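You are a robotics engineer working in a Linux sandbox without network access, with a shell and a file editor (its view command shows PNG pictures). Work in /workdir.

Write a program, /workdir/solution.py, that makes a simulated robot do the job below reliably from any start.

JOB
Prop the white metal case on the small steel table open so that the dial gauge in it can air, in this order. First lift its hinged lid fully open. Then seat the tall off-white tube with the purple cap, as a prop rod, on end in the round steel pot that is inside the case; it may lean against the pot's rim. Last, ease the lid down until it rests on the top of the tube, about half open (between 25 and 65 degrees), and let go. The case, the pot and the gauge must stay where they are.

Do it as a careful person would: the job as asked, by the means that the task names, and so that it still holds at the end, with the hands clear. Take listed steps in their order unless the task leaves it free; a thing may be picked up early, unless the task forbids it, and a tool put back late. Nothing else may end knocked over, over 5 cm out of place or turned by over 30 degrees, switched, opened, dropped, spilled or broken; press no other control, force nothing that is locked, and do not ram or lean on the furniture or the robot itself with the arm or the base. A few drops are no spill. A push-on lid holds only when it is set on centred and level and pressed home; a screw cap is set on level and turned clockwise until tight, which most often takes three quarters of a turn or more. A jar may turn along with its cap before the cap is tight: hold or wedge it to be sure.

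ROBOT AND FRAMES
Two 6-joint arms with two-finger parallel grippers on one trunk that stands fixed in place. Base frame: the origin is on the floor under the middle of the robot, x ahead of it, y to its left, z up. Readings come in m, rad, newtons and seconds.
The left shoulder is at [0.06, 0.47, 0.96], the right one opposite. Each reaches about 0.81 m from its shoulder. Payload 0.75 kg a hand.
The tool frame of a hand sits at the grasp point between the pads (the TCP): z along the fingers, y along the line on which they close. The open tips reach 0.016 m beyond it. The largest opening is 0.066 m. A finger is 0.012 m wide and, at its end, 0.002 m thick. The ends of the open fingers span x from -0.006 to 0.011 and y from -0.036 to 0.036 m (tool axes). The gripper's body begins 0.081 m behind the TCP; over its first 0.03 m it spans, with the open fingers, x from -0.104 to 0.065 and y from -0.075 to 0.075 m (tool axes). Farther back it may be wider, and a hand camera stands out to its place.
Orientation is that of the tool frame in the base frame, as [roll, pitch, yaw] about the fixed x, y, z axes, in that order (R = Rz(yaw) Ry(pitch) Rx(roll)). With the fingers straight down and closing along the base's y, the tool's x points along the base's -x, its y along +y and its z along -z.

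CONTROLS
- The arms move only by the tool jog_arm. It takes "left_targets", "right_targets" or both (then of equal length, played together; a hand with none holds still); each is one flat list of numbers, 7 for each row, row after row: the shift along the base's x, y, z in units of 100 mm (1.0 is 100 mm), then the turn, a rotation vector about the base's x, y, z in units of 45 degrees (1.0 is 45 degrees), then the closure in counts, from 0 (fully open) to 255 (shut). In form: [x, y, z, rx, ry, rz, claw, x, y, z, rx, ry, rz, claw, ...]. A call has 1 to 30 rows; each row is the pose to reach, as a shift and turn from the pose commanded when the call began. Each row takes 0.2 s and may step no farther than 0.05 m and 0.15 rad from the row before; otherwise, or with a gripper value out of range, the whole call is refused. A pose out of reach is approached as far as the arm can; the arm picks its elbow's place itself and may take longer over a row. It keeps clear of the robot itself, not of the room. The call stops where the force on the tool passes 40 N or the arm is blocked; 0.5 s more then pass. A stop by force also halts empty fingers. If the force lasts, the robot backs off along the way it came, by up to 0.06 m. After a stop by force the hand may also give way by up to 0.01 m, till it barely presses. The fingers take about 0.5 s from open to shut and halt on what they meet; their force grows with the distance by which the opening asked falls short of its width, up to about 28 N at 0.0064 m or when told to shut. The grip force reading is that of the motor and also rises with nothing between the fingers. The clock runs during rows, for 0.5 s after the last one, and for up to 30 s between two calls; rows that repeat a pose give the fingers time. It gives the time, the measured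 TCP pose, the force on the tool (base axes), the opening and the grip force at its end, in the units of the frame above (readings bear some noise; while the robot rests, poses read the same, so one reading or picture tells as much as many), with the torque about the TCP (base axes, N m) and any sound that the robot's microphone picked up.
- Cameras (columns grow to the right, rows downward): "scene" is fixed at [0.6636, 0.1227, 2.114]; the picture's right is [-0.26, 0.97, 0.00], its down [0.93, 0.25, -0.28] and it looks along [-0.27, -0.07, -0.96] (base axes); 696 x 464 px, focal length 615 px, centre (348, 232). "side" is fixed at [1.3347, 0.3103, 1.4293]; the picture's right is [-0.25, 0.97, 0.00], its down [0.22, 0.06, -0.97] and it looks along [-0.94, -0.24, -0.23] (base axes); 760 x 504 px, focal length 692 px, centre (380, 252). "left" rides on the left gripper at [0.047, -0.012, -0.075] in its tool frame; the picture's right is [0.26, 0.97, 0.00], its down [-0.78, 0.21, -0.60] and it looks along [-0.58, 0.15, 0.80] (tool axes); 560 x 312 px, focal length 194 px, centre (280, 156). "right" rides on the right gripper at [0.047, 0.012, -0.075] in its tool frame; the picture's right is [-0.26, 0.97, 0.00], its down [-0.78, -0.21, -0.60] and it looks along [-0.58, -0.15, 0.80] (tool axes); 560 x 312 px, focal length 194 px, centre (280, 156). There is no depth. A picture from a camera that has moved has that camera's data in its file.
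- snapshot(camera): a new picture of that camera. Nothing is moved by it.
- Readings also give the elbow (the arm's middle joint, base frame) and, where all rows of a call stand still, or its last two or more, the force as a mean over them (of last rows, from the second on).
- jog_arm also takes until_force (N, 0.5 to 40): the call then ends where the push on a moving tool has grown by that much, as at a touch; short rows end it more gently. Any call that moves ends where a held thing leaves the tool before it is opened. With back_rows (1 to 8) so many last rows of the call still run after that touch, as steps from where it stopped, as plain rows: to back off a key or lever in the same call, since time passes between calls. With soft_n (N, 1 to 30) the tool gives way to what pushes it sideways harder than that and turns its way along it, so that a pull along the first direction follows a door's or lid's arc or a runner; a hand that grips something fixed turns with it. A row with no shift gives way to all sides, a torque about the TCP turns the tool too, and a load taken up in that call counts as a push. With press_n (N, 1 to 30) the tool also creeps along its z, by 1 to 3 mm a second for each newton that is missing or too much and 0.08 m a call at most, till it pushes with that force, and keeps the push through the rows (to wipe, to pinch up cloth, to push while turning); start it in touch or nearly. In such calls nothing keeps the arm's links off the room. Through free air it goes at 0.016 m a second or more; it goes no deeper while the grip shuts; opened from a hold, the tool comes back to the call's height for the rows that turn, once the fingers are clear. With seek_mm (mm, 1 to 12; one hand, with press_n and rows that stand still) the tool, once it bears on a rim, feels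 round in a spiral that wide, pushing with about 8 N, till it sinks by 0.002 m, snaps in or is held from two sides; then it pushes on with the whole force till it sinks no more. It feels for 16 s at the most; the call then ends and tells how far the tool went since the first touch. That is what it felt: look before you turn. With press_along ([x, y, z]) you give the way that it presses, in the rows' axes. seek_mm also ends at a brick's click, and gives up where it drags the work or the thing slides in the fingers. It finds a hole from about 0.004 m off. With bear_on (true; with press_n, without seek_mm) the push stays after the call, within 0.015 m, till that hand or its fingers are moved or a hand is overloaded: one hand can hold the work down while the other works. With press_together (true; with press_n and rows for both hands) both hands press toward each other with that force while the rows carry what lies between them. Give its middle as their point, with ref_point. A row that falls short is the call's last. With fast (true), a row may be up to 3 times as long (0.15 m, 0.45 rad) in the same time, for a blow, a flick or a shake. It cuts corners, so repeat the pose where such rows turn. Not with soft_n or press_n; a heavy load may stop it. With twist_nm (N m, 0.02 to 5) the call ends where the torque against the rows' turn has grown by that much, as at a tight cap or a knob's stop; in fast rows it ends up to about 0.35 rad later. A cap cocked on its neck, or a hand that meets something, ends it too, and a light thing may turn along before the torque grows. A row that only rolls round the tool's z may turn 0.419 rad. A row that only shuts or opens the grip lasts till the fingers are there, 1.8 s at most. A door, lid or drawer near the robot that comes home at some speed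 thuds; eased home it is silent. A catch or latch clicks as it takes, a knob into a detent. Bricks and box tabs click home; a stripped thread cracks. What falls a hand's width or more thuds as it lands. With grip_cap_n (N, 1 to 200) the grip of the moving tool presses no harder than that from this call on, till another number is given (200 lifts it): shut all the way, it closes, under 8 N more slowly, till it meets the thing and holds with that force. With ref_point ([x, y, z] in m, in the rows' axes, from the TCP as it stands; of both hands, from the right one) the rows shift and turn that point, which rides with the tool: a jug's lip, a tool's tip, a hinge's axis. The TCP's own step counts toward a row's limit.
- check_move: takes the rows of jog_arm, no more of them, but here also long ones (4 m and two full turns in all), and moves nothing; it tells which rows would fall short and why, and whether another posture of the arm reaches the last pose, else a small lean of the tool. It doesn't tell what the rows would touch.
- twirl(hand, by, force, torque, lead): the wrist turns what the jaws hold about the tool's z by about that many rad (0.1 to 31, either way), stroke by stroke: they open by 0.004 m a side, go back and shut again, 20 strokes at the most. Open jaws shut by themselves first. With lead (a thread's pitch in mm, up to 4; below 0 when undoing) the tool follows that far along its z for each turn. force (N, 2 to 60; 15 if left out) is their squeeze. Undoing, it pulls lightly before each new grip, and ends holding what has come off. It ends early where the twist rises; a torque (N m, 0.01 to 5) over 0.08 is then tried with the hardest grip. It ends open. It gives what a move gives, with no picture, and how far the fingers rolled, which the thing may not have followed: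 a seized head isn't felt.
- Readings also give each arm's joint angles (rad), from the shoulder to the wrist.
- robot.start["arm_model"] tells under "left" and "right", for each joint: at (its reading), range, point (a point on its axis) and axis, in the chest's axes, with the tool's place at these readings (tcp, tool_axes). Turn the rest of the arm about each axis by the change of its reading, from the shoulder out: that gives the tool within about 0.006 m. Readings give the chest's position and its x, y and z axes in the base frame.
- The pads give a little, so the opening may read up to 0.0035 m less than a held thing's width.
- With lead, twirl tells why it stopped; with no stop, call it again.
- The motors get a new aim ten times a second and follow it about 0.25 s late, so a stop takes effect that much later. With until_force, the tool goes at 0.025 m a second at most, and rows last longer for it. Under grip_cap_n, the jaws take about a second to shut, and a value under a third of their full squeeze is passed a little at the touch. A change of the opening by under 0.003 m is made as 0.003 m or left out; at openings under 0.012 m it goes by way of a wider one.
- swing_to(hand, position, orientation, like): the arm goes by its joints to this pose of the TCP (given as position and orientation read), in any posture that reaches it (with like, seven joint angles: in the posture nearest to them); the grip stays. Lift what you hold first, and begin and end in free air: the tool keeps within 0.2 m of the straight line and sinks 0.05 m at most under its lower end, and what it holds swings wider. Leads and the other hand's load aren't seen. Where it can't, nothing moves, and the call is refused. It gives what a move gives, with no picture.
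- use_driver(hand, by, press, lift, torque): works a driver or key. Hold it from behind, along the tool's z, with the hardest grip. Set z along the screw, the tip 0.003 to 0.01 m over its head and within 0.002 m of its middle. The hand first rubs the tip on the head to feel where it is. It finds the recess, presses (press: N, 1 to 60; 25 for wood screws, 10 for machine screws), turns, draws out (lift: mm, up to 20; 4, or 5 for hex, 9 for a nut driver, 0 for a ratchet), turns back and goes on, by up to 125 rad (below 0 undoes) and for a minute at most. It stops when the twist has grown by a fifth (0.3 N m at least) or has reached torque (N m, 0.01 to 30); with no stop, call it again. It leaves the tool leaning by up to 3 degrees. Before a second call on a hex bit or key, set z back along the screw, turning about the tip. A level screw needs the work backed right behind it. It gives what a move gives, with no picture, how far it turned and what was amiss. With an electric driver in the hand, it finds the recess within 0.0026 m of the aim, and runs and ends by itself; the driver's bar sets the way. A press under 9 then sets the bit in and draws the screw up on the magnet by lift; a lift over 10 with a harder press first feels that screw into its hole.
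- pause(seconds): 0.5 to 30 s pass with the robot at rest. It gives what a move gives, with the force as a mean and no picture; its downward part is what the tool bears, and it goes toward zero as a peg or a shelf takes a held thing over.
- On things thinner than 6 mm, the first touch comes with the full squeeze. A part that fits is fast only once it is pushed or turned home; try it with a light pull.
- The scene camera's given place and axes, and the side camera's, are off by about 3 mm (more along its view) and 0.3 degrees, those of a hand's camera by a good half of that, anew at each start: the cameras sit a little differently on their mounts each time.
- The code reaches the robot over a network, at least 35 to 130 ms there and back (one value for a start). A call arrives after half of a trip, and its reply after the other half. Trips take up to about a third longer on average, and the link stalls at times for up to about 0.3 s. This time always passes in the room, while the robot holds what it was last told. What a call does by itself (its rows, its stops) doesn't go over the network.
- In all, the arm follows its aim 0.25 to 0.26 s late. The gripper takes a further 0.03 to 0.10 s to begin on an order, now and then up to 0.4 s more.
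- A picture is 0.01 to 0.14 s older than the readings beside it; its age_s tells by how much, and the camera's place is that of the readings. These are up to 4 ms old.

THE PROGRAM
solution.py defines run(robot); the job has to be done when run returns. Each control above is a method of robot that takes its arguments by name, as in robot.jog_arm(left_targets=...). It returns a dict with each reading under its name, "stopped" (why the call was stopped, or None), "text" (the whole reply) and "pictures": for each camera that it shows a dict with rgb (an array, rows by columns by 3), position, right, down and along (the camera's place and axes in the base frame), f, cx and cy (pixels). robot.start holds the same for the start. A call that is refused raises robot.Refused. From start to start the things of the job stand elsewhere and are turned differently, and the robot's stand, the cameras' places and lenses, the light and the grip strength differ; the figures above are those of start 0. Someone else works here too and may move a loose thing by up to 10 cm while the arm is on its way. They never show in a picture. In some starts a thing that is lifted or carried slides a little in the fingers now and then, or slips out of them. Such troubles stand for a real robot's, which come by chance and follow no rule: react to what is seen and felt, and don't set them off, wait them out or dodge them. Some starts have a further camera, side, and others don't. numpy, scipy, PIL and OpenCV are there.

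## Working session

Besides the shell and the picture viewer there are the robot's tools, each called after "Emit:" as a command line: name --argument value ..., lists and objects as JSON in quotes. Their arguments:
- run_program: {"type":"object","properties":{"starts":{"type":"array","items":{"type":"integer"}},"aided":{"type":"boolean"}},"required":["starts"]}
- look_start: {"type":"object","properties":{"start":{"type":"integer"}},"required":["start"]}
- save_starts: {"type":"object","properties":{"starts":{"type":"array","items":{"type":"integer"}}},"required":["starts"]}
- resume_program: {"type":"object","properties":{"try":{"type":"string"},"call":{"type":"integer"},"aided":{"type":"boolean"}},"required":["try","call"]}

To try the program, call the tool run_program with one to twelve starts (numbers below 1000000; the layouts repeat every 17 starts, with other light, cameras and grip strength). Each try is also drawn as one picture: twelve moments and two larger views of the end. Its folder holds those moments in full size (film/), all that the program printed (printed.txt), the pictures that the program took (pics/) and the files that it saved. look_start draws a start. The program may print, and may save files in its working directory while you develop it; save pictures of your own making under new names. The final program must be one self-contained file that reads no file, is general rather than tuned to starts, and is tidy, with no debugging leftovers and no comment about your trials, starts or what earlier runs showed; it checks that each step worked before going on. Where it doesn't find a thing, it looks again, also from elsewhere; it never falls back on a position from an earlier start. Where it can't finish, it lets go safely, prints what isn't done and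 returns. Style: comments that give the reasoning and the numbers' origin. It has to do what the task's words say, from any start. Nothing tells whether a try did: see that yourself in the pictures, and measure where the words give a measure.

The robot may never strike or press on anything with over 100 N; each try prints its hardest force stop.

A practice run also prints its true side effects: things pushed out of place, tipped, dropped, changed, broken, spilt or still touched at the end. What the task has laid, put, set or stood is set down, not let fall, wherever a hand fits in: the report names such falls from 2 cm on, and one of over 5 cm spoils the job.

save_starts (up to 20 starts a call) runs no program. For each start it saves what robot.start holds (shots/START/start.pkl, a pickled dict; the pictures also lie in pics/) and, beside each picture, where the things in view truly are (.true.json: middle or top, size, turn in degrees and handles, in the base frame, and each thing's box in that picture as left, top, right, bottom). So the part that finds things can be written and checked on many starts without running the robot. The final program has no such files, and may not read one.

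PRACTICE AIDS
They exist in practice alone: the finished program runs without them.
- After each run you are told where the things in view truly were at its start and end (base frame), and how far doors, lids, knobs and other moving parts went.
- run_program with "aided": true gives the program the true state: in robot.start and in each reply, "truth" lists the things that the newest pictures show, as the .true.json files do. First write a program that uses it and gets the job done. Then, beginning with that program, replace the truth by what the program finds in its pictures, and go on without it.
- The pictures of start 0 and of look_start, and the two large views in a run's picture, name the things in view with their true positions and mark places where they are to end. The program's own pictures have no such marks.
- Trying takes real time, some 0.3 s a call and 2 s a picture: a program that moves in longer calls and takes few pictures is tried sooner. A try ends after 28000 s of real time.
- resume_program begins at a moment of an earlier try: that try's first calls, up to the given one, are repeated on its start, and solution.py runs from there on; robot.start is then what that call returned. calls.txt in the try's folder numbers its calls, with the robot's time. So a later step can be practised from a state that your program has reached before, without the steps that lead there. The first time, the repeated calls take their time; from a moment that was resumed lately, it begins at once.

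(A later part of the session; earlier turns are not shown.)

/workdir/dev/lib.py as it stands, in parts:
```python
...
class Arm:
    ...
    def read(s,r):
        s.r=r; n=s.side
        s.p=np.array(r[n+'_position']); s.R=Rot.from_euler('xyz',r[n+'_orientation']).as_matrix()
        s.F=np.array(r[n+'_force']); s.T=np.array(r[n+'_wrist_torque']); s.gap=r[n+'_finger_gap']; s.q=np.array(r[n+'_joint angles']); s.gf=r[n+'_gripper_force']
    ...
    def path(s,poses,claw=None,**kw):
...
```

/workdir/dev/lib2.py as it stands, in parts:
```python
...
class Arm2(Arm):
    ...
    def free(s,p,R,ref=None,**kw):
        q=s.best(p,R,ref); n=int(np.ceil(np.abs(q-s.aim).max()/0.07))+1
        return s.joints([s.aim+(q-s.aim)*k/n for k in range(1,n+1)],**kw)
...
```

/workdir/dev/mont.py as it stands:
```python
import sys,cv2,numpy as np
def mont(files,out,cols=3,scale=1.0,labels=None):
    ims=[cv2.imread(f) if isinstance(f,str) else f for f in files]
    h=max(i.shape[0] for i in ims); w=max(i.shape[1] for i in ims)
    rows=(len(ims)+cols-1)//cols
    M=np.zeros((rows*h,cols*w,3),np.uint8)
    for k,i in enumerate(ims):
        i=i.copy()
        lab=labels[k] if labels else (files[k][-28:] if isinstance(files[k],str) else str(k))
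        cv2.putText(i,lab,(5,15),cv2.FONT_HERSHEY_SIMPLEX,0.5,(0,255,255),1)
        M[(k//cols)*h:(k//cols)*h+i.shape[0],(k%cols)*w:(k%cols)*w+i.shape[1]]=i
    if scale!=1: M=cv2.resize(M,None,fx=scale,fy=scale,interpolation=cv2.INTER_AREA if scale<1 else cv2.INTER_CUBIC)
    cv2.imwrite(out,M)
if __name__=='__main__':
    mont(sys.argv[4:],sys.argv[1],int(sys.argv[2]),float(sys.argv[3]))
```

View /workdir/dev/m1.png

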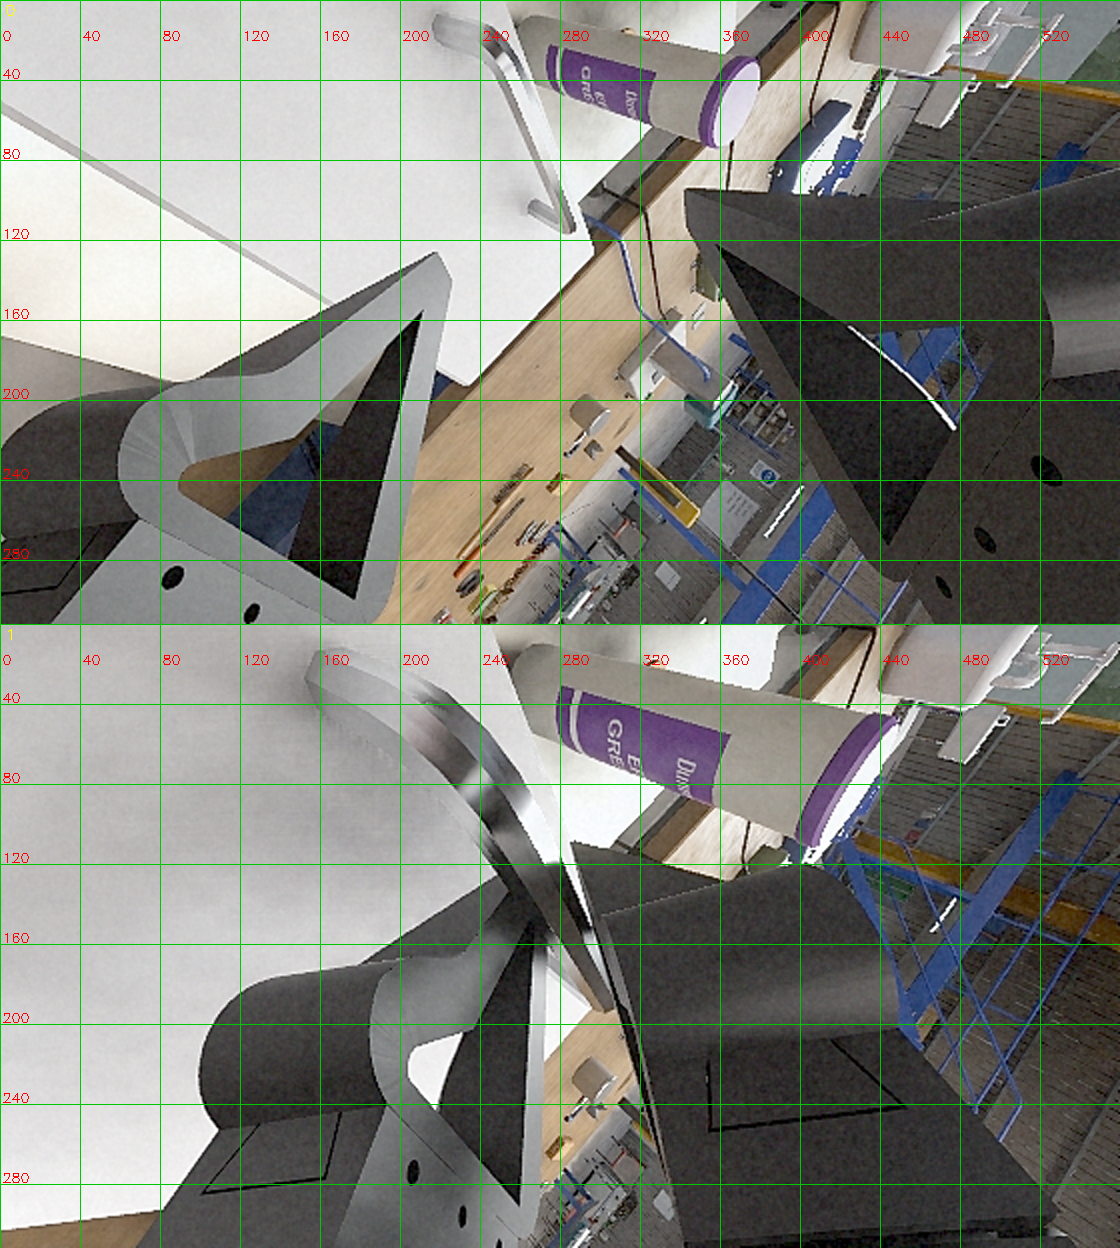

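```bash
mkdir -p /workdir/src; cd /workdir; cat > src/a_head.py <<'E'
"""Props the case open: lid up by its bar, tube into the pot, lid down onto the tube.

The arms' readings are some millimetres and degrees off, so each grasp and the seating are steered
by the hand's own camera: a wire model of the case, lid, pot and tube is fitted to the picture's
edges, which tells where the hand truly is against the thing that it works on.
"""
import cv2
import numpy as np
from scipy.spatial.transform import Rotation

DEG = np.pi / 180
X, Y, Z = np.eye(3)


def turn(vector):
    return cv2.Rodrigues(np.asarray(vector, float).reshape(3, 1))[0]


def turn_vector(R):
    return Rotation.from_matrix(R).as_rotvec()


def unit(v):
    return v / np.maximum(np.linalg.norm(v, axis=-1, keepdims=True), 1e-9)


norm = np.linalg.norm

E
cat > src/b_model.py <<'E'
# ------------------------------------------------------------------------------------------------
# The things. Sizes in metres, measured in the cameras' pictures.
# The case's frame lies in the middle of its underside, x along the hinge, y to the opening side.
# ------------------------------------------------------------------------------------------------
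TABLE_HEIGHT = 0.92
BODY = np.array([[-0.150, -0.080, 0.0], [0.150, 0.080, 0.125]])
WALL = 0.004
HINGE = np.array([0.0, -0.081, 0.157])
SLAB = np.array([[-0.150, 0.001, -0.028], [0.150, 0.161, 0.0]])  # the lid, from its hinge
LID_STOP = 100 * DEG
BAR = np.array([0.0, 0.125, 0.038])  # middle of the lid's bar, from the hinge
BAR_HALF, BAR_RADIUS, BAR_BEND = 0.056, 0.0055, 0.012
CARRY = np.array([0.0, 0.101, 0.090])  # middle of the dark carrying handle
CARRY_HALF, CARRY_RADIUS = 0.047, 0.004
POT_FLOOR, POT_RIM = 0.012, 0.086  # heights over the table
POT_INNER, POT_OUTER = 0.040, 0.046
TUBE_LENGTH, TUBE_RADIUS = 0.210, 0.026  # its frame lies in the cap's top, z out of the cap
CAP_HEIGHT = 0.012

# A state is one vector. HAND is how the true hand is shifted and turned from its reading.
CASE, YAW, LID, POT = slice(0, 3), 3, 4, slice(5, 7)
TUBE, TUBE_TURN, HAND, HAND_TURN = slice(7, 10), slice(10, 13), slice(13, 16), slice(16, 19)
STATE_SIZE = 19


def spread(case=0.0, height=0.0, yaw=0.0, lid=0.0, pot=0.0, tube=0.0, tube_turn=0.0, hand=0.0,
           hand_turn=0.0):
    """How far each part of a state may be off; what is 0 is held fixed in a fit."""
    s = np.zeros(STATE_SIZE)
    s[CASE], s[YAW], s[LID], s[POT] = (case, case, height), yaw * DEG, lid * DEG, pot
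    s[TUBE], s[TUBE_TURN] = tube, np.multiply(tube_turn, DEG)
    s[HAND], s[HAND_TURN] = hand, hand_turn * DEG
    return s


def frame(state, part):
    """Axes and origin of a part in the base frame."""
    if part == "tube":
        return turn(state[TUBE_TURN]), state[TUBE]
    R, p = turn(Z * state[YAW]), state[CASE]
    if part == "lid":
        return R @ turn(X * state[LID]), p + R @ HINGE
    if part == "pot":
        return R, p + R @ np.append(state[POT], 0.0)
    return R, p


def to_base(state, part, points):
    R, p = frame(state, part)
    return np.asarray(points) @ R.T + p


def to_part(state, part, points):
    R, p = frame(state, part)
    return (np.asarray(points) - p) @ R


def with_lid(state, angle):
    state = state.copy()
    state[LID] = angle
    return state


def strokes(corners, step=0.005):
    """Short pieces of a line through these corners: rows of (middle, piece's vector)."""
    rows = []
    for a, b in zip(np.array(corners[:-1], float), np.array(corners[1:], float)):
        n = max(1, round(norm(b - a) / step))
        middles = a + np.outer(np.arange(0.5, n) / n, b - a)
        rows.append(np.hstack([middles, np.tile((b - a) / n, (n, 1))]))
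    return np.vstack(rows)


def ring(radius, z, pieces=40):
    a = np.linspace(0, 2 * np.pi, pieces + 1)
    return strokes(np.c_[radius * np.cos(a), radius * np.sin(a), np.full_like(a, z)], step=1.0)


def oblong(low, high, z):
    (a, b), (c, d) = low[:2], high[:2]
    return strokes([(a, b, z), (c, b, z), (c, d, z), (a, d, z), (a, b, z)])


def box_edges(low, high):
    uprights = [strokes([(x, y, low[2]), (x, y, high[2])])
                for x in (low[0], high[0]) for y in (low[1], high[1])]
    return np.vstack([oblong(low, high, low[2]), oblong(low, high, high[2])] + uprights)


def bow(middle, half, out, height, bend):
    """The middle line of a U-shaped handle that stands `height` out from its face."""
    quarter = np.linspace(0, np.pi / 2, 4)
    side = [(half - bend + bend * np.sin(a), bend * np.cos(a) - bend) for a in quarter]
    side.append((half, -height))
    line = [(-u, v) for u, v in side[::-1]] + side
    return strokes([middle + u * X + v * out for u, v in line], step=0.003)


def flanks(line, radius, eye):
    """The two outlines that a round rod along this line shows to an eye."""
    along = unit(line[:, 3:])
    to_eye = eye - line[:, :3]
    to_eye -= along * np.sum(to_eye * along, axis=1, keepdims=True)
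    lean = np.minimum(radius / norm(to_eye, axis=1, keepdims=True), 0.99)
    sideways = np.cross(along, unit(to_eye)) * np.sqrt(1 - lean ** 2)
    return np.vstack([np.hstack([line[:, :3] + radius * (unit(to_eye) * lean + k * sideways), line[:, 3:]])
                      for k in (1, -1)])


# The lid's corners are chamfered by 3 mm, so its outline lies 1 mm inside the slab.
LID_EDGES = box_edges(SLAB[0] + 0.001, SLAB[1] - 0.001)
BODY_EDGES = box_edges(*BODY)
BAR_LINE = bow(BAR, BAR_HALF, Z, BAR[2], BAR_BEND)
CARRY_LINE = bow(CARRY, CARRY_HALF, Y, CARRY[1] - BODY[1, 1], 0.008)
POT_EDGES = np.vstack([ring(POT_OUTER, POT_RIM), ring(POT_INNER, POT_RIM)])
TUBE_LINE = strokes([(0, 0, -TUBE_LENGTH), (0, 0, -CAP_HEIGHT)])
TUBE_RINGS = np.vstack([ring(TUBE_RADIUS, z) for z in (-0.001, -CAP_HEIGHT, -TUBE_LENGTH)])


def wire(part, eye):
    """The edges of a part for an eye in the part's frame."""
    if part == "body":
        return np.vstack([BODY_EDGES, flanks(CARRY_LINE, CARRY_RADIUS, eye)])
    if part == "lid":
        return np.vstack([LID_EDGES, flanks(BAR_LINE, BAR_RADIUS, eye)])
    if part == "pot":
        return POT_EDGES
    return np.vstack([TUBE_RINGS, flanks(TUBE_LINE, TUBE_RADIUS, eye)])


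def meets_box(points, eye, box, inset):
    ray = eye - points
    ray = np.where(np.abs(ray) < 1e-9, 1e-9, ray)
    a, b = (box[0] + inset - points) / ray, (box[1] - inset - points) / ray
    near, far = np.minimum(a, b).max(axis=-1), np.maximum(a, b).min(axis=-1)
    return (near < far) & (far > 0) & (near < 1)


def meets_cylinder(points, eye, radius, low, high):
    ray = eye - points
    ray = np.where(np.abs(ray) < 1e-9, 1e-9, ray)
    a, b = np.sum(ray[:, :2] ** 2, axis=1), np.sum(ray[:, :2] * points[:, :2], axis=1)
    root = b * b - a * (np.sum(points[:, :2] ** 2, axis=1) - radius ** 2)
    half = np.sqrt(np.maximum(root, 0))
    ends = (np.array([[low], [high]]) - points[:, 2]) / ray[:, 2]
    near, far = np.maximum((-b - half) / a, ends.min(axis=0)), np.minimum((-b + half) / a, ends.max(axis=0))
    return (near < far) & (far > 0) & (near < 1)


def hidden(state, points, eye, with_tube):
    """Which points (base frame) the lid, the case's walls or the tube hide from the eye."""
    def local(part):
        return to_part(state, part, points), to_part(state, part, eye)

    p, e = local("body")
    inside = np.all((p > BODY[0] + WALL) & (p < BODY[1] - [WALL, WALL, 0.001]), axis=1)
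    rise = np.maximum(e[2] - p[:, 2:], 1e-6)
    at_rim = p + (e - p) * (BODY[1, 2] - p[:, 2:]) / rise
    behind_wall = np.any(np.abs(at_rim[:, :2]) > BODY[1, :2] - WALL, axis=1)
    out = np.where(inside, behind_wall, meets_box(p, e, BODY, 0.0005))
    out |= meets_box(*local("lid"), SLAB, 0.0015)
    if with_tube:
        out |= meets_cylinder(*local("tube"), TUBE_RADIUS - 0.0005, -TUBE_LENGTH + 0.0005, -0.0015)
    return out


E
cat > src/c_vision.py <<'E'
# ------------------------------------------------------------------------------------------------
# Seeing
# ------------------------------------------------------------------------------------------------
BINS = 8  # edge directions that are told apart
REACHES = (8, 4, 2)  # px within which an edge counts, from the coarse search to the fine one

# Outlines of the two fingers in the right hand's picture (px), open and shut to 8 mm.
# The left hand's picture is its mirror image.
FINGERS_OPEN = np.array([[(218, 126), (226, 140), (192, 312), (-60, 312), (0, 222), (30, 202), (88, 190)],
                         [(342, 94), (342, 117), (465, 312), (700, 312), (600, 84), (555, 84), (505, 98)]])
FINGERS_SHUT = np.array([[(268, 114), (274, 135), (268, 312), (75, 312), (98, 205), (125, 178), (180, 168)],
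                         [(285, 108), (288, 130), (342, 312), (545, 312), (435, 140), (405, 118), (365, 126)]])


class View:
    """One picture with its camera, and maps of where it shows edges of each direction."""

    def __init__(self, picture, arm=None):
        self.rgb = np.asarray(picture["rgb"])
        self.place = np.array(picture["position"], float)
        self.axes = np.array([picture[k] for k in ("right", "down", "along")], float)
        self.f, self.centre = picture["f"], np.array([picture["cx"], picture["cy"]]) - 0.5
        self.size = np.array(self.rgb.shape[1::-1])
        self.tcp = None if arm is None else arm.p.copy()
        self.free = np.ones(self.rgb.shape[:2], np.uint8)
        if arm is not None:
            share = (arm.gap - 0.008) / 0.058
            for outline in FINGERS_SHUT + share * (FINGERS_OPEN - FINGERS_SHUT):
                if arm.side == "left":
                    outline[:, 0] = self.size[0] - 1 - outline[:, 0]
                cv2.fillPoly(self.free, [np.round(outline).astype(np.int32)], 0)
            self.free = cv2.erode(self.free, np.ones((9, 9), np.uint8))
        self.free[:2] = self.free[-2:] = self.free[:, :2] = self.free[:, -2:] = 0
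        self._find_edges()

    def _find_edges(self):
        image = cv2.GaussianBlur(self.rgb.astype(np.float32), (0, 0), 0.7)
        self.gx, self.gy = (cv2.Sobel(image, cv2.CV_32F, k, 1 - k, scale=1 / 8) for k in (1, 0))
        a = np.mean(self.gx ** 2 - self.gy ** 2, axis=2)
        b = np.mean(2 * self.gx * self.gy, axis=2)
        slope = np.sqrt(np.hypot(a, b))
        across = 0.5 * np.arctan2(cv2.GaussianBlur(b, (0, 0), 1), cv2.GaussianBlur(a, (0, 0), 1))
        # White on white gives faint edges, so an edge counts by how far it stands out of the grain.
        self.grain = max(2.0, 2.0 * float(np.percentile(slope, 35)))
        v, u = np.indices(slope.shape, dtype=np.float32)
        crest = self.free > 0
        for k in (1, -1):
            crest &= slope >= cv2.remap(slope, u + k * np.cos(across), v + k * np.sin(across), cv2.INTER_LINEAR)
        strength = crest * slope ** 2 / (slope ** 2 + self.grain ** 2)
        layers = [strength * (np.cos(2 * across - 2 * np.pi * k / BINS) > 0.8) for k in range(BINS)]
        red, green, blue = np.moveaxis(image, 2, 0)
        tint = (np.minimum(red, blue) - green) / (image.max(axis=2) + 10)
        self.purple = ((tint > 0.1) & (blue > 0.9 * red) & (self.free > 0)).astype(np.float32)
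        self.maps = []
        for reach in REACHES:
            disc = cv2.getStructuringElement(cv2.MORPH_ELLIPSE, (reach + 1, reach + 1))
            near = np.array([cv2.GaussianBlur(cv2.dilate(k, disc), (0, 0), 0.4 * reach) for k in layers])
            # Clutter has edges of all directions, and so speaks for none.
            near -= 0.7 * near.mean(axis=0)
            near[:, self.free == 0] = 0.15
            self.maps.append(np.concatenate([near, cv2.GaussianBlur(self.purple, (0, 0), 0.4 * reach)[None]]))

    def camera(self, state):
        """The camera's axes and place; a hand's camera is moved by the state's hand error."""
        if self.tcp is None:
            return self.axes, self.place
        R = turn(state[HAND_TURN])
        return self.axes @ R.T, self.tcp + state[HAND] + R @ (self.place - self.tcp)

    def pixels(self, state, points):
        axes, place = self.camera(state)
        p = (points - place) @ axes.T
        return np.where(p[..., 2:] > 0.02, self.centre + self.f * p[..., :2] / np.maximum(p[..., 2:], 0.02), -1e4)

    def read(self, image, uv, *layer):
        u, v = (np.clip(uv[..., k] + 0.5, 0, self.size[k] - 1).astype(np.int32) for k in (0, 1))
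        return image[(*layer, v, u)]

    def crests(self, uv, normal, reach):
        """Offsets along each normal, and the strength of an edge at each (0 where there is none)."""
        offsets = np.arange(-reach - 1, reach + 1.1, 0.5)
        tangent = normal[:, ::-1] * [-1, 1]
        across = along = 0
        for k in (-1, 0, 1):
            at = ((uv + k * tangent)[:, None] + offsets[:, None] * normal[:, None]).astype(np.float32)
            gx, gy = (cv2.remap(g, at[..., 0], at[..., 1], cv2.INTER_LINEAR) for g in (self.gx, self.gy))
            across += (gx * normal[:, :1, None] + gy * normal[:, 1:, None]) / 3
            along += (gx * tangent[:, :1, None] + gy * tangent[:, 1:, None]) / 3
        slope = np.sqrt(np.mean(across ** 2, axis=2))
        before, here, after = slope[:, :-2], slope[:, 1:-1], slope[:, 2:]
        strength = here ** 2 / (here ** 2 + self.grain ** 2 + 6 * np.mean(along ** 2, axis=2)[:, 1:-1])
        shift = 0.25 * (before - after) / np.minimum(before - 2 * here + after, -1e-6)
        return offsets[1:-1] + np.clip(shift, -0.25, 0.25), strength * (here >= before) * (here > after)


class Outline:
    """The model's edges that one view should show in a state, and how they move with the state."""

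    def __init__(self, view, state, parts, sigma, with_tube):
        eye = view.camera(state)[1]
        wires = [wire(part, to_part(state, part, eye)) for part in parts]

        def points(s, end=0.0):
            return np.vstack([to_base(s, part, w[:, :3] + end * w[:, 3:]) for part, w in zip(parts, wires)])

        uv = view.pixels(state, points(state))
        piece = view.pixels(state, points(state, 0.5)) - view.pixels(state, points(state, -0.5))
        length = norm(piece, axis=1)
        keep = ~hidden(state, points(state), eye, with_tube) & (length > 0.2) & (length < 60)
        keep &= np.all(np.abs(uv - view.size / 2) < view.size / 2 + 30, axis=1)
        self.view, self.uv = view, uv[keep]
        self.part = np.repeat(parts, [len(w) for w in wires])[keep]
        self.weight = np.minimum(length[keep], 5.0)
        self.normal = unit(piece[keep][:, ::-1] * [-1, 1])
        self.layer = np.round(np.arctan2(self.normal[:, 1], self.normal[:, 0]) / np.pi * BINS).astype(int) % BINS
        # Pixels of motion for one sigma of each free number.
        nudges = np.diag(sigma)[sigma > 0] * 0.01
        self.motion = np.stack([(view.pixels(state + d, points(state + d))[keep] - self.uv) / 0.01
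                                for d in nudges], axis=2)
        self.slide = np.einsum("ni,nik->nk", self.normal, self.motion)
        self.seen = self.weight * view.read(view.free, self.uv)

    def support(self, steps, level):
        uv = self.uv + np.tensordot(steps.astype(np.float32), self.motion.astype(np.float32), (1, 2))
        return self.view.read(self.view.maps[level], uv, self.layer) @ self.weight


class Fit:
    """The state near a guess whose wire model lies best on the edges of the views."""

    def __init__(self, views, guess, parts, sigma, with_tube=True):
        self.views, self.guess, self.parts, self.sigma, self.with_tube = views, guess, parts, sigma, with_tube
        self.free = sigma > 0
        settled = [self._settle(step) for step in self._search()]
        self.score, step, self.match, self.length = max(settled, key=lambda s: s[0])
        self.state = self._state(step)

    def _state(self, step):
        state = self.guess.copy()
        state[self.free] += step * self.sigma[self.free]
        return state

    def _outlines(self, step):
        return [Outline(view, self._state(step), self.parts, self.sigma, self.with_tube) for view in self.views]

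    def _search(self):
        """A few distinct candidates, in units of sigma: many guesses bred from coarse to fine."""
        random = np.random.default_rng(0)
        n = int(self.free.sum())
        origin = np.zeros(n)
        flock = np.vstack([origin, random.normal(size=(min(2500, 200 * n), n))])
        for level in (0, 0, 0, 1, 1, 1, 2, 2):
            outlines = self._outlines(origin)
            total = sum(o.weight.sum() for o in outlines) + 1.0
            merit = sum(o.support(flock - origin, level) for o in outlines) / total
            merit -= 0.003 * np.sum(flock ** 2, axis=1)
            stiffness = sum(o.slide.T * o.weight @ o.slide for o in outlines) / total / (0.3 * REACHES[level]) ** 2
            stiffness = stiffness + 4 * np.eye(n)
            best = flock[np.argsort(-merit)[:300]]
            white = best @ np.linalg.cholesky(stiffness)
            kept = []
            for k in range(len(best)):
                if len(kept) < 24 and np.all(norm(white[kept] - white[k], axis=1) > 2.0):
                    kept.append(k)
            best, origin = best[kept], best[0]
            jumps = random.multivariate_normal(np.zeros(n), np.linalg.inv(stiffness), 30 * len(best))
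            flock = np.vstack([best, np.repeat(best, 30, axis=0) + jumps * random.uniform(0.3, 1.2, (len(jumps), 1))])
        return best[:4]

    def _settle(self, step):
        """Least squares on the nearest edges, in ever narrower bands about the model."""
        for band in (2.5, 2.0, 1.5, 1.2, 1.0, 0.8, 0.8):
            A, b = np.eye(len(step)), -step
            found, length = dict.fromkeys(self.parts, 0.0), dict.fromkeys(self.parts, 0.0)
            for o in self._outlines(step):
                if not len(o.uv):
                    continue
                offset, strength = o.view.crests(o.uv, o.normal, 5)
                pull = strength * np.exp(-0.5 * (offset / band) ** 2)
                share = pull / (pull.sum(axis=1, keepdims=True) + 0.3)
                # Some 6 px of an edge count as one measurement that is good to 1 px.
                A = A + o.slide.T * (o.seen / 6 * share.sum(axis=1)) @ o.slide
                b = b + o.slide.T @ (o.seen / 6 * np.sum(share * offset, axis=1))
                on_edge = np.max(strength * np.exp(-0.5 * (offset / 1.2) ** 2), axis=1)
                for part in self.parts:
                    found[part] += np.sum((o.seen * on_edge)[o.part == part])
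                    length[part] += np.sum(o.seen[o.part == part])
            step = step + np.linalg.solve(A, b)
        score = (sum(found.values()) + 10) / (sum(length.values()) + 50) - 0.003 * step @ step
        return score, step, {part: found[part] / (length[part] + 10) for part in self.parts}, length


E
cat > dev/vis.py <<'E'
import sys,pickle,json,time,types
sys.path.insert(0,'/workdir/dev')
import glob
for f in sorted(glob.glob('/workdir/src/[a-y]_*.py')): exec(compile(open(f).read(),f,'exec'))
from mont import mont
np.set_printoptions(precision=4,suppress=True,linewidth=170)
def things(t): return t['things'] if isinstance(t,dict) else t
def true_state(ts,old=None):
    s=np.zeros(19) if old is None else old.copy()
    for x in ts:
        if x['name']=='gauge case lid':
            a=np.array(x['axis']); s[YAW]=np.arctan2(a[1],a[0]); s[CASE]=np.array(x['pivot'])-turn(Z*s[YAW])@HINGE; s[LID]=x['now']*DEG
    for x in ts:
        if x['name']=='oil pot' and 'centre' in x: s[POT]=to_part(s,'body',np.array(x['centre']))[:2]
        if x['name']=='grease cartridge': s[TUBE]=np.array(x['centre'])+Z*0.105; s[TUBE_TURN]=0
    return s
def start(n):
    st=pickle.load(open(f'/workdir/shots/{n}/start.pkl','rb')); ts=[]
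    for f in glob.glob(f'/workdir/shots/{n}/pics/*.true.json'): ts+=json.load(open(f))['things']
    return st,true_state(ts)
def draw(view,state,parts,k=2,with_tube=True,crop=None):
    im=cv2.resize(view.rgb[...,::-1],None,fx=k,fy=k,interpolation=cv2.INTER_CUBIC)
    o=Outline(view,state,parts,spread(lid=1),with_tube)
    for uv,s in zip(o.uv,o.seen):
        cv2.circle(im,tuple(np.round(((uv+0.5)*k-0.5)*16).astype(int).tolist()),14,(0,200,0) if s else (0,0,255),-1,cv2.LINE_AA,4)
    if crop and len(o.uv):
        c=np.clip(((o.uv.min(0)+o.uv.max(0))/2).astype(int),np.array(crop)//2,view.size-np.array(crop)//2)-np.array(crop)//2
        im=im[c[1]*k:(c[1]+crop[1])*k,c[0]*k:(c[0]+crop[0])*k]
    return im
E
cat > dev/v1.py <<'E'
from vis import *
ims=[]
for n in range(17):
    st,s=start(n)
    for cam in ('scene','side'):
        t=time.time(); v=View(st['pictures'][cam]); t1=time.time()
        f=Fit([v],s,['body','lid'],spread(case=0.008,height=0.008,yaw=1))
        g=Fit([v],f.state,['tube'],spread(tube=(0.008,0.008,0.005)))
        print(n,cam,'grain %.1f'%v.grain,'%.2f'%f.score,{k:round(float(x),2) for k,x in f.match.items()},((f.state-s)[:3]*1000).round(1),round((f.state-s)[3]/DEG,1),'tube %.2f'%g.score,((g.state-s)[TUBE]*1000).round(1),'t %.1f %.1f'%(t1-t,time.time()-t1))
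        if cam=='side' and n in(9,13,0,6): ims.append(draw(v,g.state,['body','lid','tube'],3,crop=(320,220)))
mont(ims,'/workdir/dev/m1.png',2)
E
cd dev; python v1.py
```

```text
0 scene grain 2.0 0.76 {'body': 0.73, 'lid': 0.82} [ -3.5  -2.8 -20.3] 0.4 tube 0.70 [ 0.2 -1.  -0.1] t 0.2 0.3
0 side grain 2.0 0.65 {'body': 0.69, 'lid': 0.63} [-2.6 -3.2 -1.4] 0.2 tube 0.72 [18.6  1.9 10.7] t 0.2 0.3
1 scene grain 2.0 0.43 {'body': 0.37, 'lid': 0.46} [ 2.  -0.7 -7.5] -0.2 tube 0.70 [ 1.5 -0.2  2.4] t 0.1 0.3
1 side grain 2.0 0.64 {'body': 0.63, 'lid': 0.66} [-1.9 -1.5  2.7] 0.9 tube 0.76 [13.5  2.  11.1] t 0.1 0.3
2 scene grain 2.0 0.70 {'body': 0.67, 'lid': 0.73} [0.6 2.3 6.2] -0.1 tube 0.65 [1.1 4.7 3.8] t 0.1 0.3
2 side grain 2.8 0.60 {'body': 0.7, 'lid': 0.58} [-1.6 -1.5  1.4] -0.9 tube 0.62 [ 1.7 -2.   5.5] t 0.1 0.3
3 scene grain 2.0 0.24 {'body': 0.25, 'lid': 0.24} [-5.   3.2 -5.5] -0.7 tube 0.45 [-2.   4.3  2.4] t 0.1 0.4
3 side grain 2.0 0.65 {'body': 0.67, 'lid': 0.64} [ 1.6 -1.  -1.3] -0.4 tube 0.66 [ 5.1 -8.3  4.2] t 0.1 0.3
4 scene grain 2.1 0.60 {'body': 0.57, 'lid': 0.65} [  7.4  -7.2 -10. ] -0.7 tube 0.70 [ 3.9 -2.3  1.9] t 0.1 0.3
4 side grain 2.0 0.72 {'body': 0.76, 'lid': 0.71} [3.8 2.2 3.7] -0.3 tube 0.70 [0.8 0.7 7.2] t 0.1 0.3
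5 scene grain 2.0 0.76 {'body': 0.76, 'lid': 0.78} [ 2.2  1.3 -7.5] -0.1 tube 0.64 [5.6 0.  3.2] t 0.1 0.3
5 side grain 2.0 0.76 {'body': 0.82, 'lid': 0.73} [-0.8  4.1 -0.9] 0.1 tube 0.59 [-2.   0.9  2.2] t 0.1 0.3
6 scene grain 2.0 0.67 {'body': 0.67, 'lid': 0.7} [  5.6   5.9 -11.9] 0.1 tube 0.75 [0.2 4.8 3. ] t 0.1 0.4
6 side grain 2.4 0.69 {'body': 0.72, 'lid': 0.69} [-1.2  1.5  4. ] -0.7 tube 0.61 [-1.   2.8  6.1] t 0.1 0.4
7 scene grain 2.0 0.65 {'body': 0.65, 'lid': 0.67} [ -3.5  -3.9 -10.7] -0.1 tube 0.69 [-5.  -1.2  1.9] t 0.1 0.3
7 side grain 2.4 0.72 {'body': 0.47, 'lid': 0.81} [ 3.6 -4.8  4.1] -0.4 tube 0.67 [ 0.7 -3.6  5.5] t 0.1 0.3
8 scene grain 2.0 0.70 {'body': 0.72, 'lid': 0.7} [ 5.3 -3.6  2.9] 0.0 tube 0.70 [ 5.7 -0.5  1.7] t 0.1 0.3
8 side grain 2.0 0.66 {'body': 0.68, 'lid': 0.66} [4.3 1.5 0.2] -0.2 tube 0.59 [4.3 1.1 3.2] t 0.1 0.3
9 scene grain 2.0 0.64 {'body': 0.64, 'lid': 0.67} [-6.7 -9.5 -6.4] 0.0 tube 0.67 [-5.5 -8.2  2.4] t 0.1 0.3
9 side grain 2.6 0.64 {'body': 0.72, 'lid': 0.59} [-0.1 -6.  -0.6] 0.4 tube 0.65 [4.6 6.7 7.3] t 0.1 0.3
10 scene grain 2.0 0.75 {'body': 0.59, 'lid': 0.82} [ 8.  -5.4  2.5] 0.3 tube 0.60 [ 8.1 -4.2  2.4] t 0.1 0.3
10 side grain 2.0 0.62 {'body': 0.64, 'lid': 0.62} [-4.7 -2.2 -0.1] 0.3 tube 0.71 [17.  -0.2  9.3] t 0.1 0.3
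11 scene grain 2.0 0.70 {'body': 0.68, 'lid': 0.72} [ 2.9  1.  -3.8] 0.4 tube 0.71 [3.  1.3 2.9] t 0.1 0.3
11 side grain 2.0 0.72 {'body': 0.69, 'lid': 0.76} [-2.9  1.4  3.1] 0.6 tube 0.58 [-4.5  2.3  5.2] t 0.1 0.3
12 scene grain 2.2 0.71 {'body': 0.71, 'lid': 0.73} [2.6 7.9 1.2] 0.1 tube 0.68 [0.1 7.9 4.7] t 0.1 0.3
12 side grain 2.0 0.68 {'body': 0.7, 'lid': 0.68} [-7.   2.1 -6.1] 0.0 tube 0.64 [ 2.7 -2.7  1.9] t 0.1 0.3
13 scene grain 2.0 0.63 {'body': 0.57, 'lid': 0.69} [ 2.  -1.6  4.2] 0.3 tube 0.64 [1.2 1.  2.7] t 0.1 0.4
13 side grain 2.0 0.67 {'body': 0.66, 'lid': 0.69} [2.2 2.8 3. ] -0.1 tube 0.61 [ 2.7 -1.2  7.8] t 0.1 0.3
14 scene grain 2.0 0.68 {'body': 0.71, 'lid': 0.68} [  3.6  -2.2 -11.6] 0.4 tube 0.63 [ 6.3 -2.4  3.8] t 0.1 0.3
14 side grain 2.0 0.63 {'body': 0.68, 'lid': 0.63} [-2.6 -0.6 -1.2] -0.1 tube 0.68 [ 3.9 -5.7  6.6] t 0.1 0.3
15 scene grain 2.0 0.78 {'body': 0.7, 'lid': 0.85} [0.9 0.9 1.4] 0.2 tube 0.66 [0.8 2.1 0.5] t 0.1 0.3
15 side grain 2.3 0.64 {'body': 0.64, 'lid': 0.64} [ 2.1 -1.3 -1.3] -0.2 tube 0.69 [ 0.6 -1.8  2.6] t 0.1 0.3
16 scene grain 2.0 0.69 {'body': 0.66, 'lid': 0.72} [-1.6 -2.2 -0.2] -0.1 tube 0.60 [-1.6 -0.1  2. ] t 0.1 0.3
16 side grain 2.0 0.72 {'body': 0.79, 'lid': 0.69} [-2.1  2.8 -0.6] 0.1 tube 0.64 [ 1.  -3.4  6.2] t 0.1 0.3
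```

View /workdir/dev/m1.png

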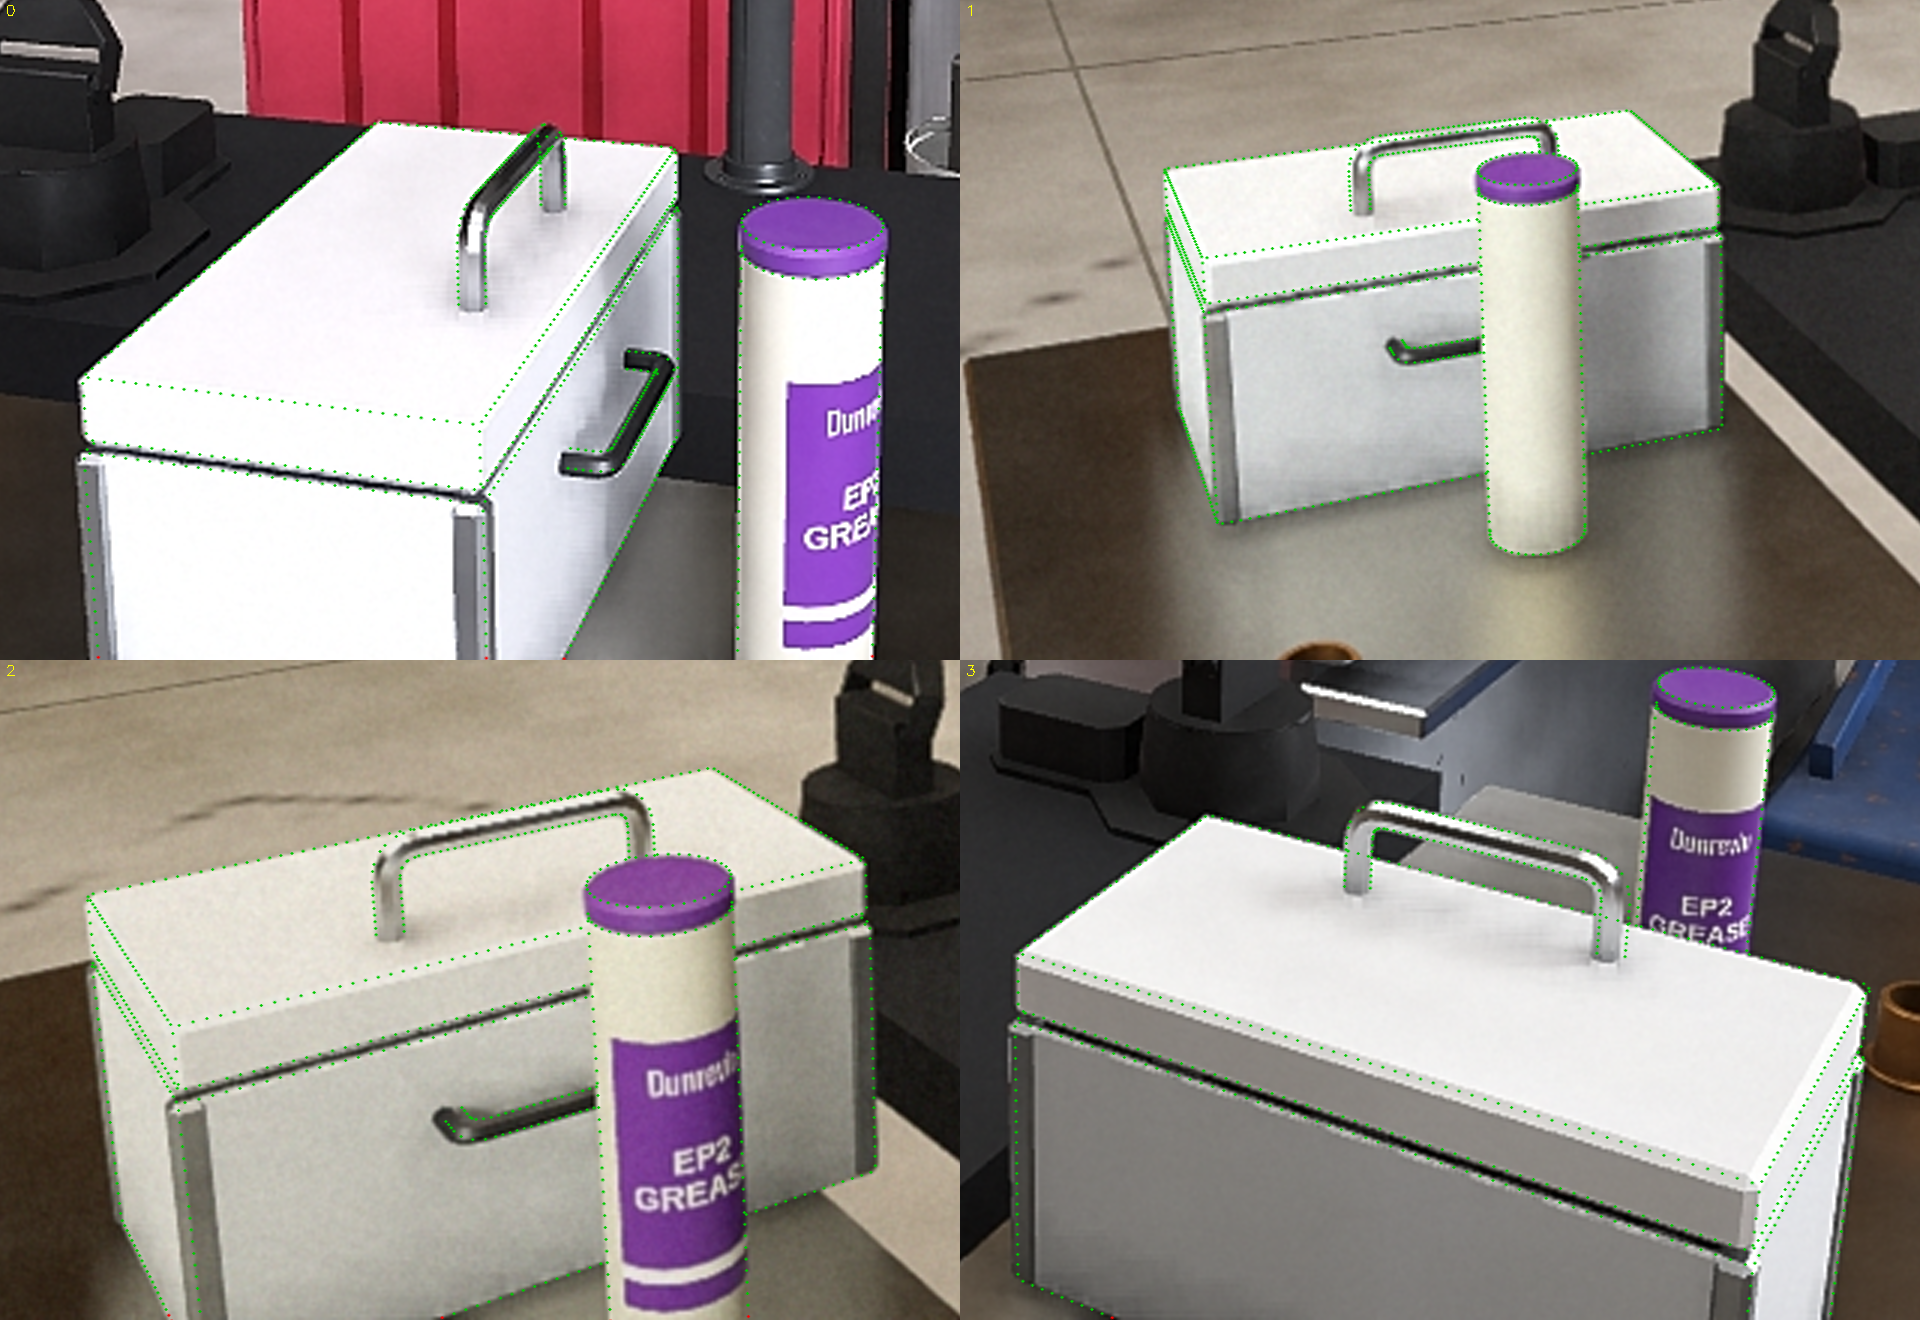

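```bash
cd /workdir; python - <<'E'
s=open('src/b_model.py').read()
old=s[s.index("# The lid's corners are chamfered"):s.index("def wire(part, eye):")]
new='''def corner_posts():
    """Each grey post shows its outer edge and its two borders to the white walls."""
    x, y = BODY[1, :2] + POST_PROUD
    return np.vstack([strokes([(i * u, j * v, 0.0), (i * u, j * v, BODY[1, 2])]) for i in (1, -1) for j in (1, -1)
                      for u, v in ((x, y), (x - POST_WIDTH, y), (x, y - POST_WIDTH))])


LID_EDGES = box_edges(SLAB[0] + CHAMFER_INSET, SLAB[1] - CHAMFER_INSET)
BODY_EDGES = np.vstack([oblong(*BODY, 0.0), oblong(*BODY, BODY[1, 2]), corner_posts(),
                        oblong(BODY[0] + WALL, BODY[1] - WALL, BODY[1, 2])])
BAR_LINE = bow(BAR, BAR_HALF, Z, BAR[2], BAR_BEND)
CARRY_LINE = bow(CARRY, CARRY_HALF, Y, CARRY[1] - BODY[1, 1], CARRY_BEND)
POT_EDGES = np.vstack([ring(POT_OUTER, POT_RIM), ring(POT_INNER, POT_RIM), ring(POT_BASE, POT_FLOOR)])
TUBE_LINE = strokes([(0, 0, -TUBE_LENGTH), (0, 0, -CAP_HEIGHT)])
TUBE_RINGS = np.vstack([ring(CAP_TOP, -CAP_DROP), ring(CAP_RADIUS, -CAP_HEIGHT), ring(TUBE_RADIUS, -TUBE_LENGTH)])


'''
s=s.replace(old,new)
s=s.replace("WALL = 0.004\n","WALL = 0.004\nPOST_PROUD, POST_WIDTH = 0.0015, 0.012\nCHAMFER_INSET = 0.001\nCARRY_BEND = 0.008\nPOT_BASE = 0.034\nCAP_TOP, CAP_DROP, CAP_RADIUS = 0.026, 0.0, 0.027\n")
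s=s.replace('''    out |= meets_box(*local("lid"), SLAB, 0.0015)
''','''    out |= meets_box(*local("lid"), SLAB, 0.0015)
    p, e = local("pot")
    at_rim = p + (e - p) * (POT_RIM - p[:, 2:]) / rise
    out |= (norm(p[:, :2], axis=1) < POT_INNER) & (p[:, 2] < POT_RIM - 0.001) & (norm(at_rim[:, :2], axis=1) > POT_INNER)
''')
s=s.replace("inside = np.all((p > BODY[0] + WALL) & (p < BODY[1] - [WALL, WALL, 0.001]), axis=1)","inside = np.all((p > BODY[0] + WALL) & (p < BODY[1] - [WALL, WALL, 0.0005]), axis=1)")
open('src/b_model.py','w').write(s)
E
cat > dev/v2.py <<'E'
from vis import *
L=pickle.load(open('/workdir/runs/007_start11/log.pkl','rb')); M=pickle.load(open('/workdir/runs/007_start11/moves.pkl','rb'))
TC={'left':np.array([0.047,-0.012,-0.075]),'right':np.array([0.047,0.012,-0.075])}
def armfor(cam,pic):
    best=None
    for side,cp,cR,r in M:
        p=np.array(r[cam+'_position']); R=Rotation.from_euler('xyz',r[cam+'_orientation']).as_matrix()
        e=norm(p+R@TC[cam]-pic['position'])
        if best is None or e<best[0]-1e-5: best=(e,types.SimpleNamespace(p=p,R=R,gap=r[cam+'_finger_gap'],side=cam))
    return best[1]
s=None; data=[]
for i,(tag,cam,r) in enumerate(L):
    s=true_state(things(r['truth']),s)
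    pic=r['pictures'][cam]; arm=armfor(cam,pic) if cam in TC else None
    if arm: arm.gap={2:0.053,3:0.008}.get(i,0.0518 if 16<=i<=22 else 0.066)
    data.append((cam,pic,arm,s.copy()))
pickle.dump(data,open('/workdir/dev/d007.pkl','wb'))
if __name__=='__main__':
  ims=[]
  for i,(cam,pic,arm,s) in enumerate(data):
    v=View(pic,arm); parts=['body','lid','tube']+(['pot'] if s[POT].any() else [])
    t=time.time()
    f=Fit([v],s,parts,spread(hand=0.008,hand_turn=3,tube=0.002,tube_turn=(2,2,0)) if arm else spread(case=0.005,height=0.005,lid=2,pot=0.002,tube=0.005,tube_turn=(2,2,0)))
    print(i,cam,'lid %.0f'%(s[LID]/DEG),'%.2f'%f.score,{k:round(float(x),2) for k,x in f.match.items()},((f.state-s)[HAND if arm else CASE]*1000).round(1),((f.state-s)[HAND_TURN]/DEG).round(1) if arm else round((f.state-s)[LID]/DEG,1),'t %.1f'%(time.time()-t))
    if i in(0,1,12,18,20,24): ims.append(draw(v,f.state,parts,2)[:,100:1020])
  mont(ims,'/workdir/dev/m1.png',2)
E
cd dev; python v2.py
```

```text
0 right lid -0 0.70 {'body': 0.0, 'lid': 0.74, 'tube': 0.73, 'pot': 0.0} [-2.4 -7.1  3. ] [ 1.6  3.  -1.3] t 0.3
1 right lid -0 0.69 {'body': 0.0, 'lid': 0.74, 'tube': 0.71, 'pot': 0.0} [-0.6 -5.1 -0.2] [ 2.2  2.3 -2.1] t 0.3
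2 right lid -0 0.61 {'body': 0.0, 'lid': 0.62, 'tube': 0.66, 'pot': 0.0} [-0.2 -5.1  0.6] [ 2.5  2.3 -2.1] t 0.3
3 right lid -0 0.59 {'body': 0.0, 'lid': 0.54, 'tube': 0.66, 'pot': 0.0} [ 2.  -1.9  0.3] [-0.3  2.7 -3.3] t 0.3
4 scene lid 10 0.65 {'body': 0.57, 'lid': 0.64, 'tube': 0.82, 'pot': 0.0} [ 3.   0.7 -0.9] -1.2 t 0.4
5 scene lid 31 0.66 {'body': 0.69, 'lid': 0.63, 'tube': 0.81, 'pot': 0.0} [ 2.2  0.6 -4.8] 0.8 t 0.4
6 scene lid 56 0.67 {'body': 0.72, 'lid': 0.63, 'tube': 0.81, 'pot': 0.58} [ 2.8  0.  -4.6] -1.4 t 0.5
7 scene lid 80 0.70 {'body': 0.72, 'lid': 0.73, 'tube': 0.78, 'pot': 0.6} [ 2.3 -0.2 -7.2] -1.5 t 0.5
8 scene lid 87 0.72 {'body': 0.71, 'lid': 0.75, 'tube': 0.82, 'pot': 0.62} [ 2.7 -0.5 -3. ] -1.7 t 0.4
9 scene lid 91 0.71 {'body': 0.69, 'lid': 0.75, 'tube': 0.81, 'pot': 0.67} [ 3.1 -2.2  5.2] -2.6 t 0.4
10 side lid 91 0.63 {'body': 0.62, 'lid': 0.68, 'tube': 0.67, 'pot': 0.55} [-4.6  2.4  1.5] -1.1 t 0.5
11 left lid 92 0.69 {'body': 0.69, 'lid': 0.73, 'tube': 0.69, 'pot': 0.27} [4.1 7.9 2.7] [-3.9  1.5  1.3] t 0.5
12 left lid 92 0.68 {'body': 0.67, 'lid': 0.89, 'tube': 0.66, 'pot': 0.59} [4.8 9.9 6.1] [-3.2  1.7  2.6] t 0.4
13 left lid 92 0.64 {'body': 0.67, 'lid': 0.76, 'tube': 0.63, 'pot': 0.61} [3.6 3.9 3.6] [-2.9  1.9  2.6] t 0.4
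14 left lid 92 0.57 {'body': 0.55, 'lid': 0.63, 'tube': 0.62, 'pot': 0.42} [4.8 8.7 0.1] [-2.3  3.9  3.1] t 0.3
15 left lid 92 0.61 {'body': 0.63, 'lid': 0.67, 'tube': 0.61, 'pot': 0.57} [2.  5.  3.4] [-2.4  2.5  3.2] t 0.3
16 left lid 92 0.60 {'body': 0.56, 'lid': 0.69, 'tube': 0.59, 'pot': 0.0} [-0.6  8.4  6.8] [-3.1  2.2  2.4] t 0.3
17 scene lid 92 0.66 {'body': 0.72, 'lid': 0.65, 'tube': 0.76, 'pot': 0.65} [ 3.  -1.1 -1.1] -2.0 t 0.5
18 left lid 92 0.56 {'body': 0.54, 'lid': 0.71, 'tube': 0.59, 'pot': 0.56} [2.1 2.5 4.6] [-1.6  3.1  1.8] t 0.4
19 left lid 92 0.55 {'body': 0.57, 'lid': 0.85, 'tube': 0.39, 'pot': 0.48} [3.8 2.1 5.4] [-1.1  2.8  2.5] t 0.4
20 left lid 92 0.55 {'body': 0.59, 'lid': 0.83, 'tube': 0.44, 'pot': 0.38} [5.  4.3 7.9] [0.3 2.8 2.4] t 0.4
21 left lid 92 0.55 {'body': 0.62, 'lid': 0.48, 'tube': 0.52, 'pot': 0.43} [5.3 7.7 1.7] [-2.   2.5  2.2] t 0.4
22 left lid 92 0.51 {'body': 0.58, 'lid': 0.56, 'tube': 0.51, 'pot': 0.34} [9.2 7.5 0.7] [-1.6  2.2  2.8] t 0.4
23 left lid 92 0.52 {'body': 0.59, 'lid': 0.63, 'tube': 0.54, 'pot': 0.32} [9.3 7.6 1.7] [-1.6  2.5  2.7] t 0.4
24 left lid 92 0.67 {'body': 0.71, 'lid': 0.82, 'tube': 0.7, 'pot': 0.44} [6.8 8.  4.6] [-2.2  3.2  2.4] t 0.4
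25 left lid 92 0.72 {'body': 0.72, 'lid': 0.85, 'tube': 0.71, 'pot': 0.52} [1.4 4.9 6.2] [-2.2  2.4  2. ] t 0.4
26 scene lid 66 0.68 {'body': 0.69, 'lid': 0.72, 'tube': 0.77, 'pot': 0.44} [ 2.8  0.7 -9.3] -1.4 t 0.4
27 left lid 66 0.67 {'body': 0.7, 'lid': 0.69, 'tube': 0.72, 'pot': 0.49} [2.7 6.1 3.9] [-2.8  2.5  1.7] t 0.4
28 scene lid 56 0.58 {'body': 0.62, 'lid': 0.62, 'tube': 0.61, 'pot': 0.09} [ 3.2 -1.7 -8.7] -5.0 t 0.4
29 left lid 56 0.59 {'body': 0.69, 'lid': 0.61, 'tube': 0.63, 'pot': 0.35} [ 5.2  2.  15.8] [-0.6  2.9  1.2] t 0.5
30 scene lid 54 0.57 {'body': 0.64, 'lid': 0.6, 'tube': 0.55, 'pot': 0.0} [ 3.  -4.3 -7.1] -5.2 t 0.4
31 left lid 54 0.58 {'body': 0.69, 'lid': 0.65, 'tube': 0.6, 'pot': 0.3} [ 5.1 -0.6 19.7] [0.3 3.  1.3] t 0.5
32 scene lid 50 0.53 {'body': 0.57, 'lid': 0.58, 'tube': 0.51, 'pot': 0.0} [ 2.9 -4.8 -3.4] -6.7 t 0.4
33 left lid 50 0.58 {'body': 0.66, 'lid': 0.67, 'tube': 0.54, 'pot': 0.35} [ 5.5 -2.  21. ] [0.7 3.  1.2] t 0.5
34 scene lid 46 0.57 {'body': 0.69, 'lid': 0.59, 'tube': 0.42, 'pot': 0.0} [ 3.2 -5.6 -6. ] -7.0 t 0.4
35 left lid 46 0.64 {'body': 0.72, 'lid': 0.74, 'tube': 0.48, 'pot': 0.35} [ 1.8 -7.7 20.7] [2.2 2.2 2.4] t 0.5
36 scene lid 45 0.51 {'body': 0.5, 'lid': 0.58, 'tube': 0.43, 'pot': 0.0} [ 2.8 -2.5 -3.9] -5.6 t 0.3
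37 left lid 45 0.62 {'body': 0.7, 'lid': 0.78, 'tube': 0.43, 'pot': 0.31} [ 2.5 -7.8 25. ] [2.6 2.5 2.2] t 0.4
38 left lid 44 0.63 {'body': 0.67, 'lid': 0.74, 'tube': 0.53, 'pot': 0.46} [ 1.1 -1.5  8.9] [-0.5  2.   2.7] t 0.5
39 scene lid 58 0.67 {'body': 0.69, 'lid': 0.67, 'tube': 0.75, 'pot': 0.43} [ 2.5 -0.3 -6.1] -1.3 t 0.4
40 side lid 58 0.66 {'body': 0.67, 'lid': 0.71, 'tube': 0.17, 'pot': 0.52} [-4.7  1.3  2.7] -1.2 t 0.4
41 left lid 58 0.61 {'body': 0.68, 'lid': 0.6, 'tube': 0.68, 'pot': 0.46} [4.9 8.1 5.5] [-2.8  2.7  1.1] t 0.4
42 right lid 58 0.64 {'body': 0.8, 'lid': 0.63, 'tube': 0.0, 'pot': 0.0} [ 0.8 -6.   1.5] [ 2.   3.4 -1.1] t 0.3
```

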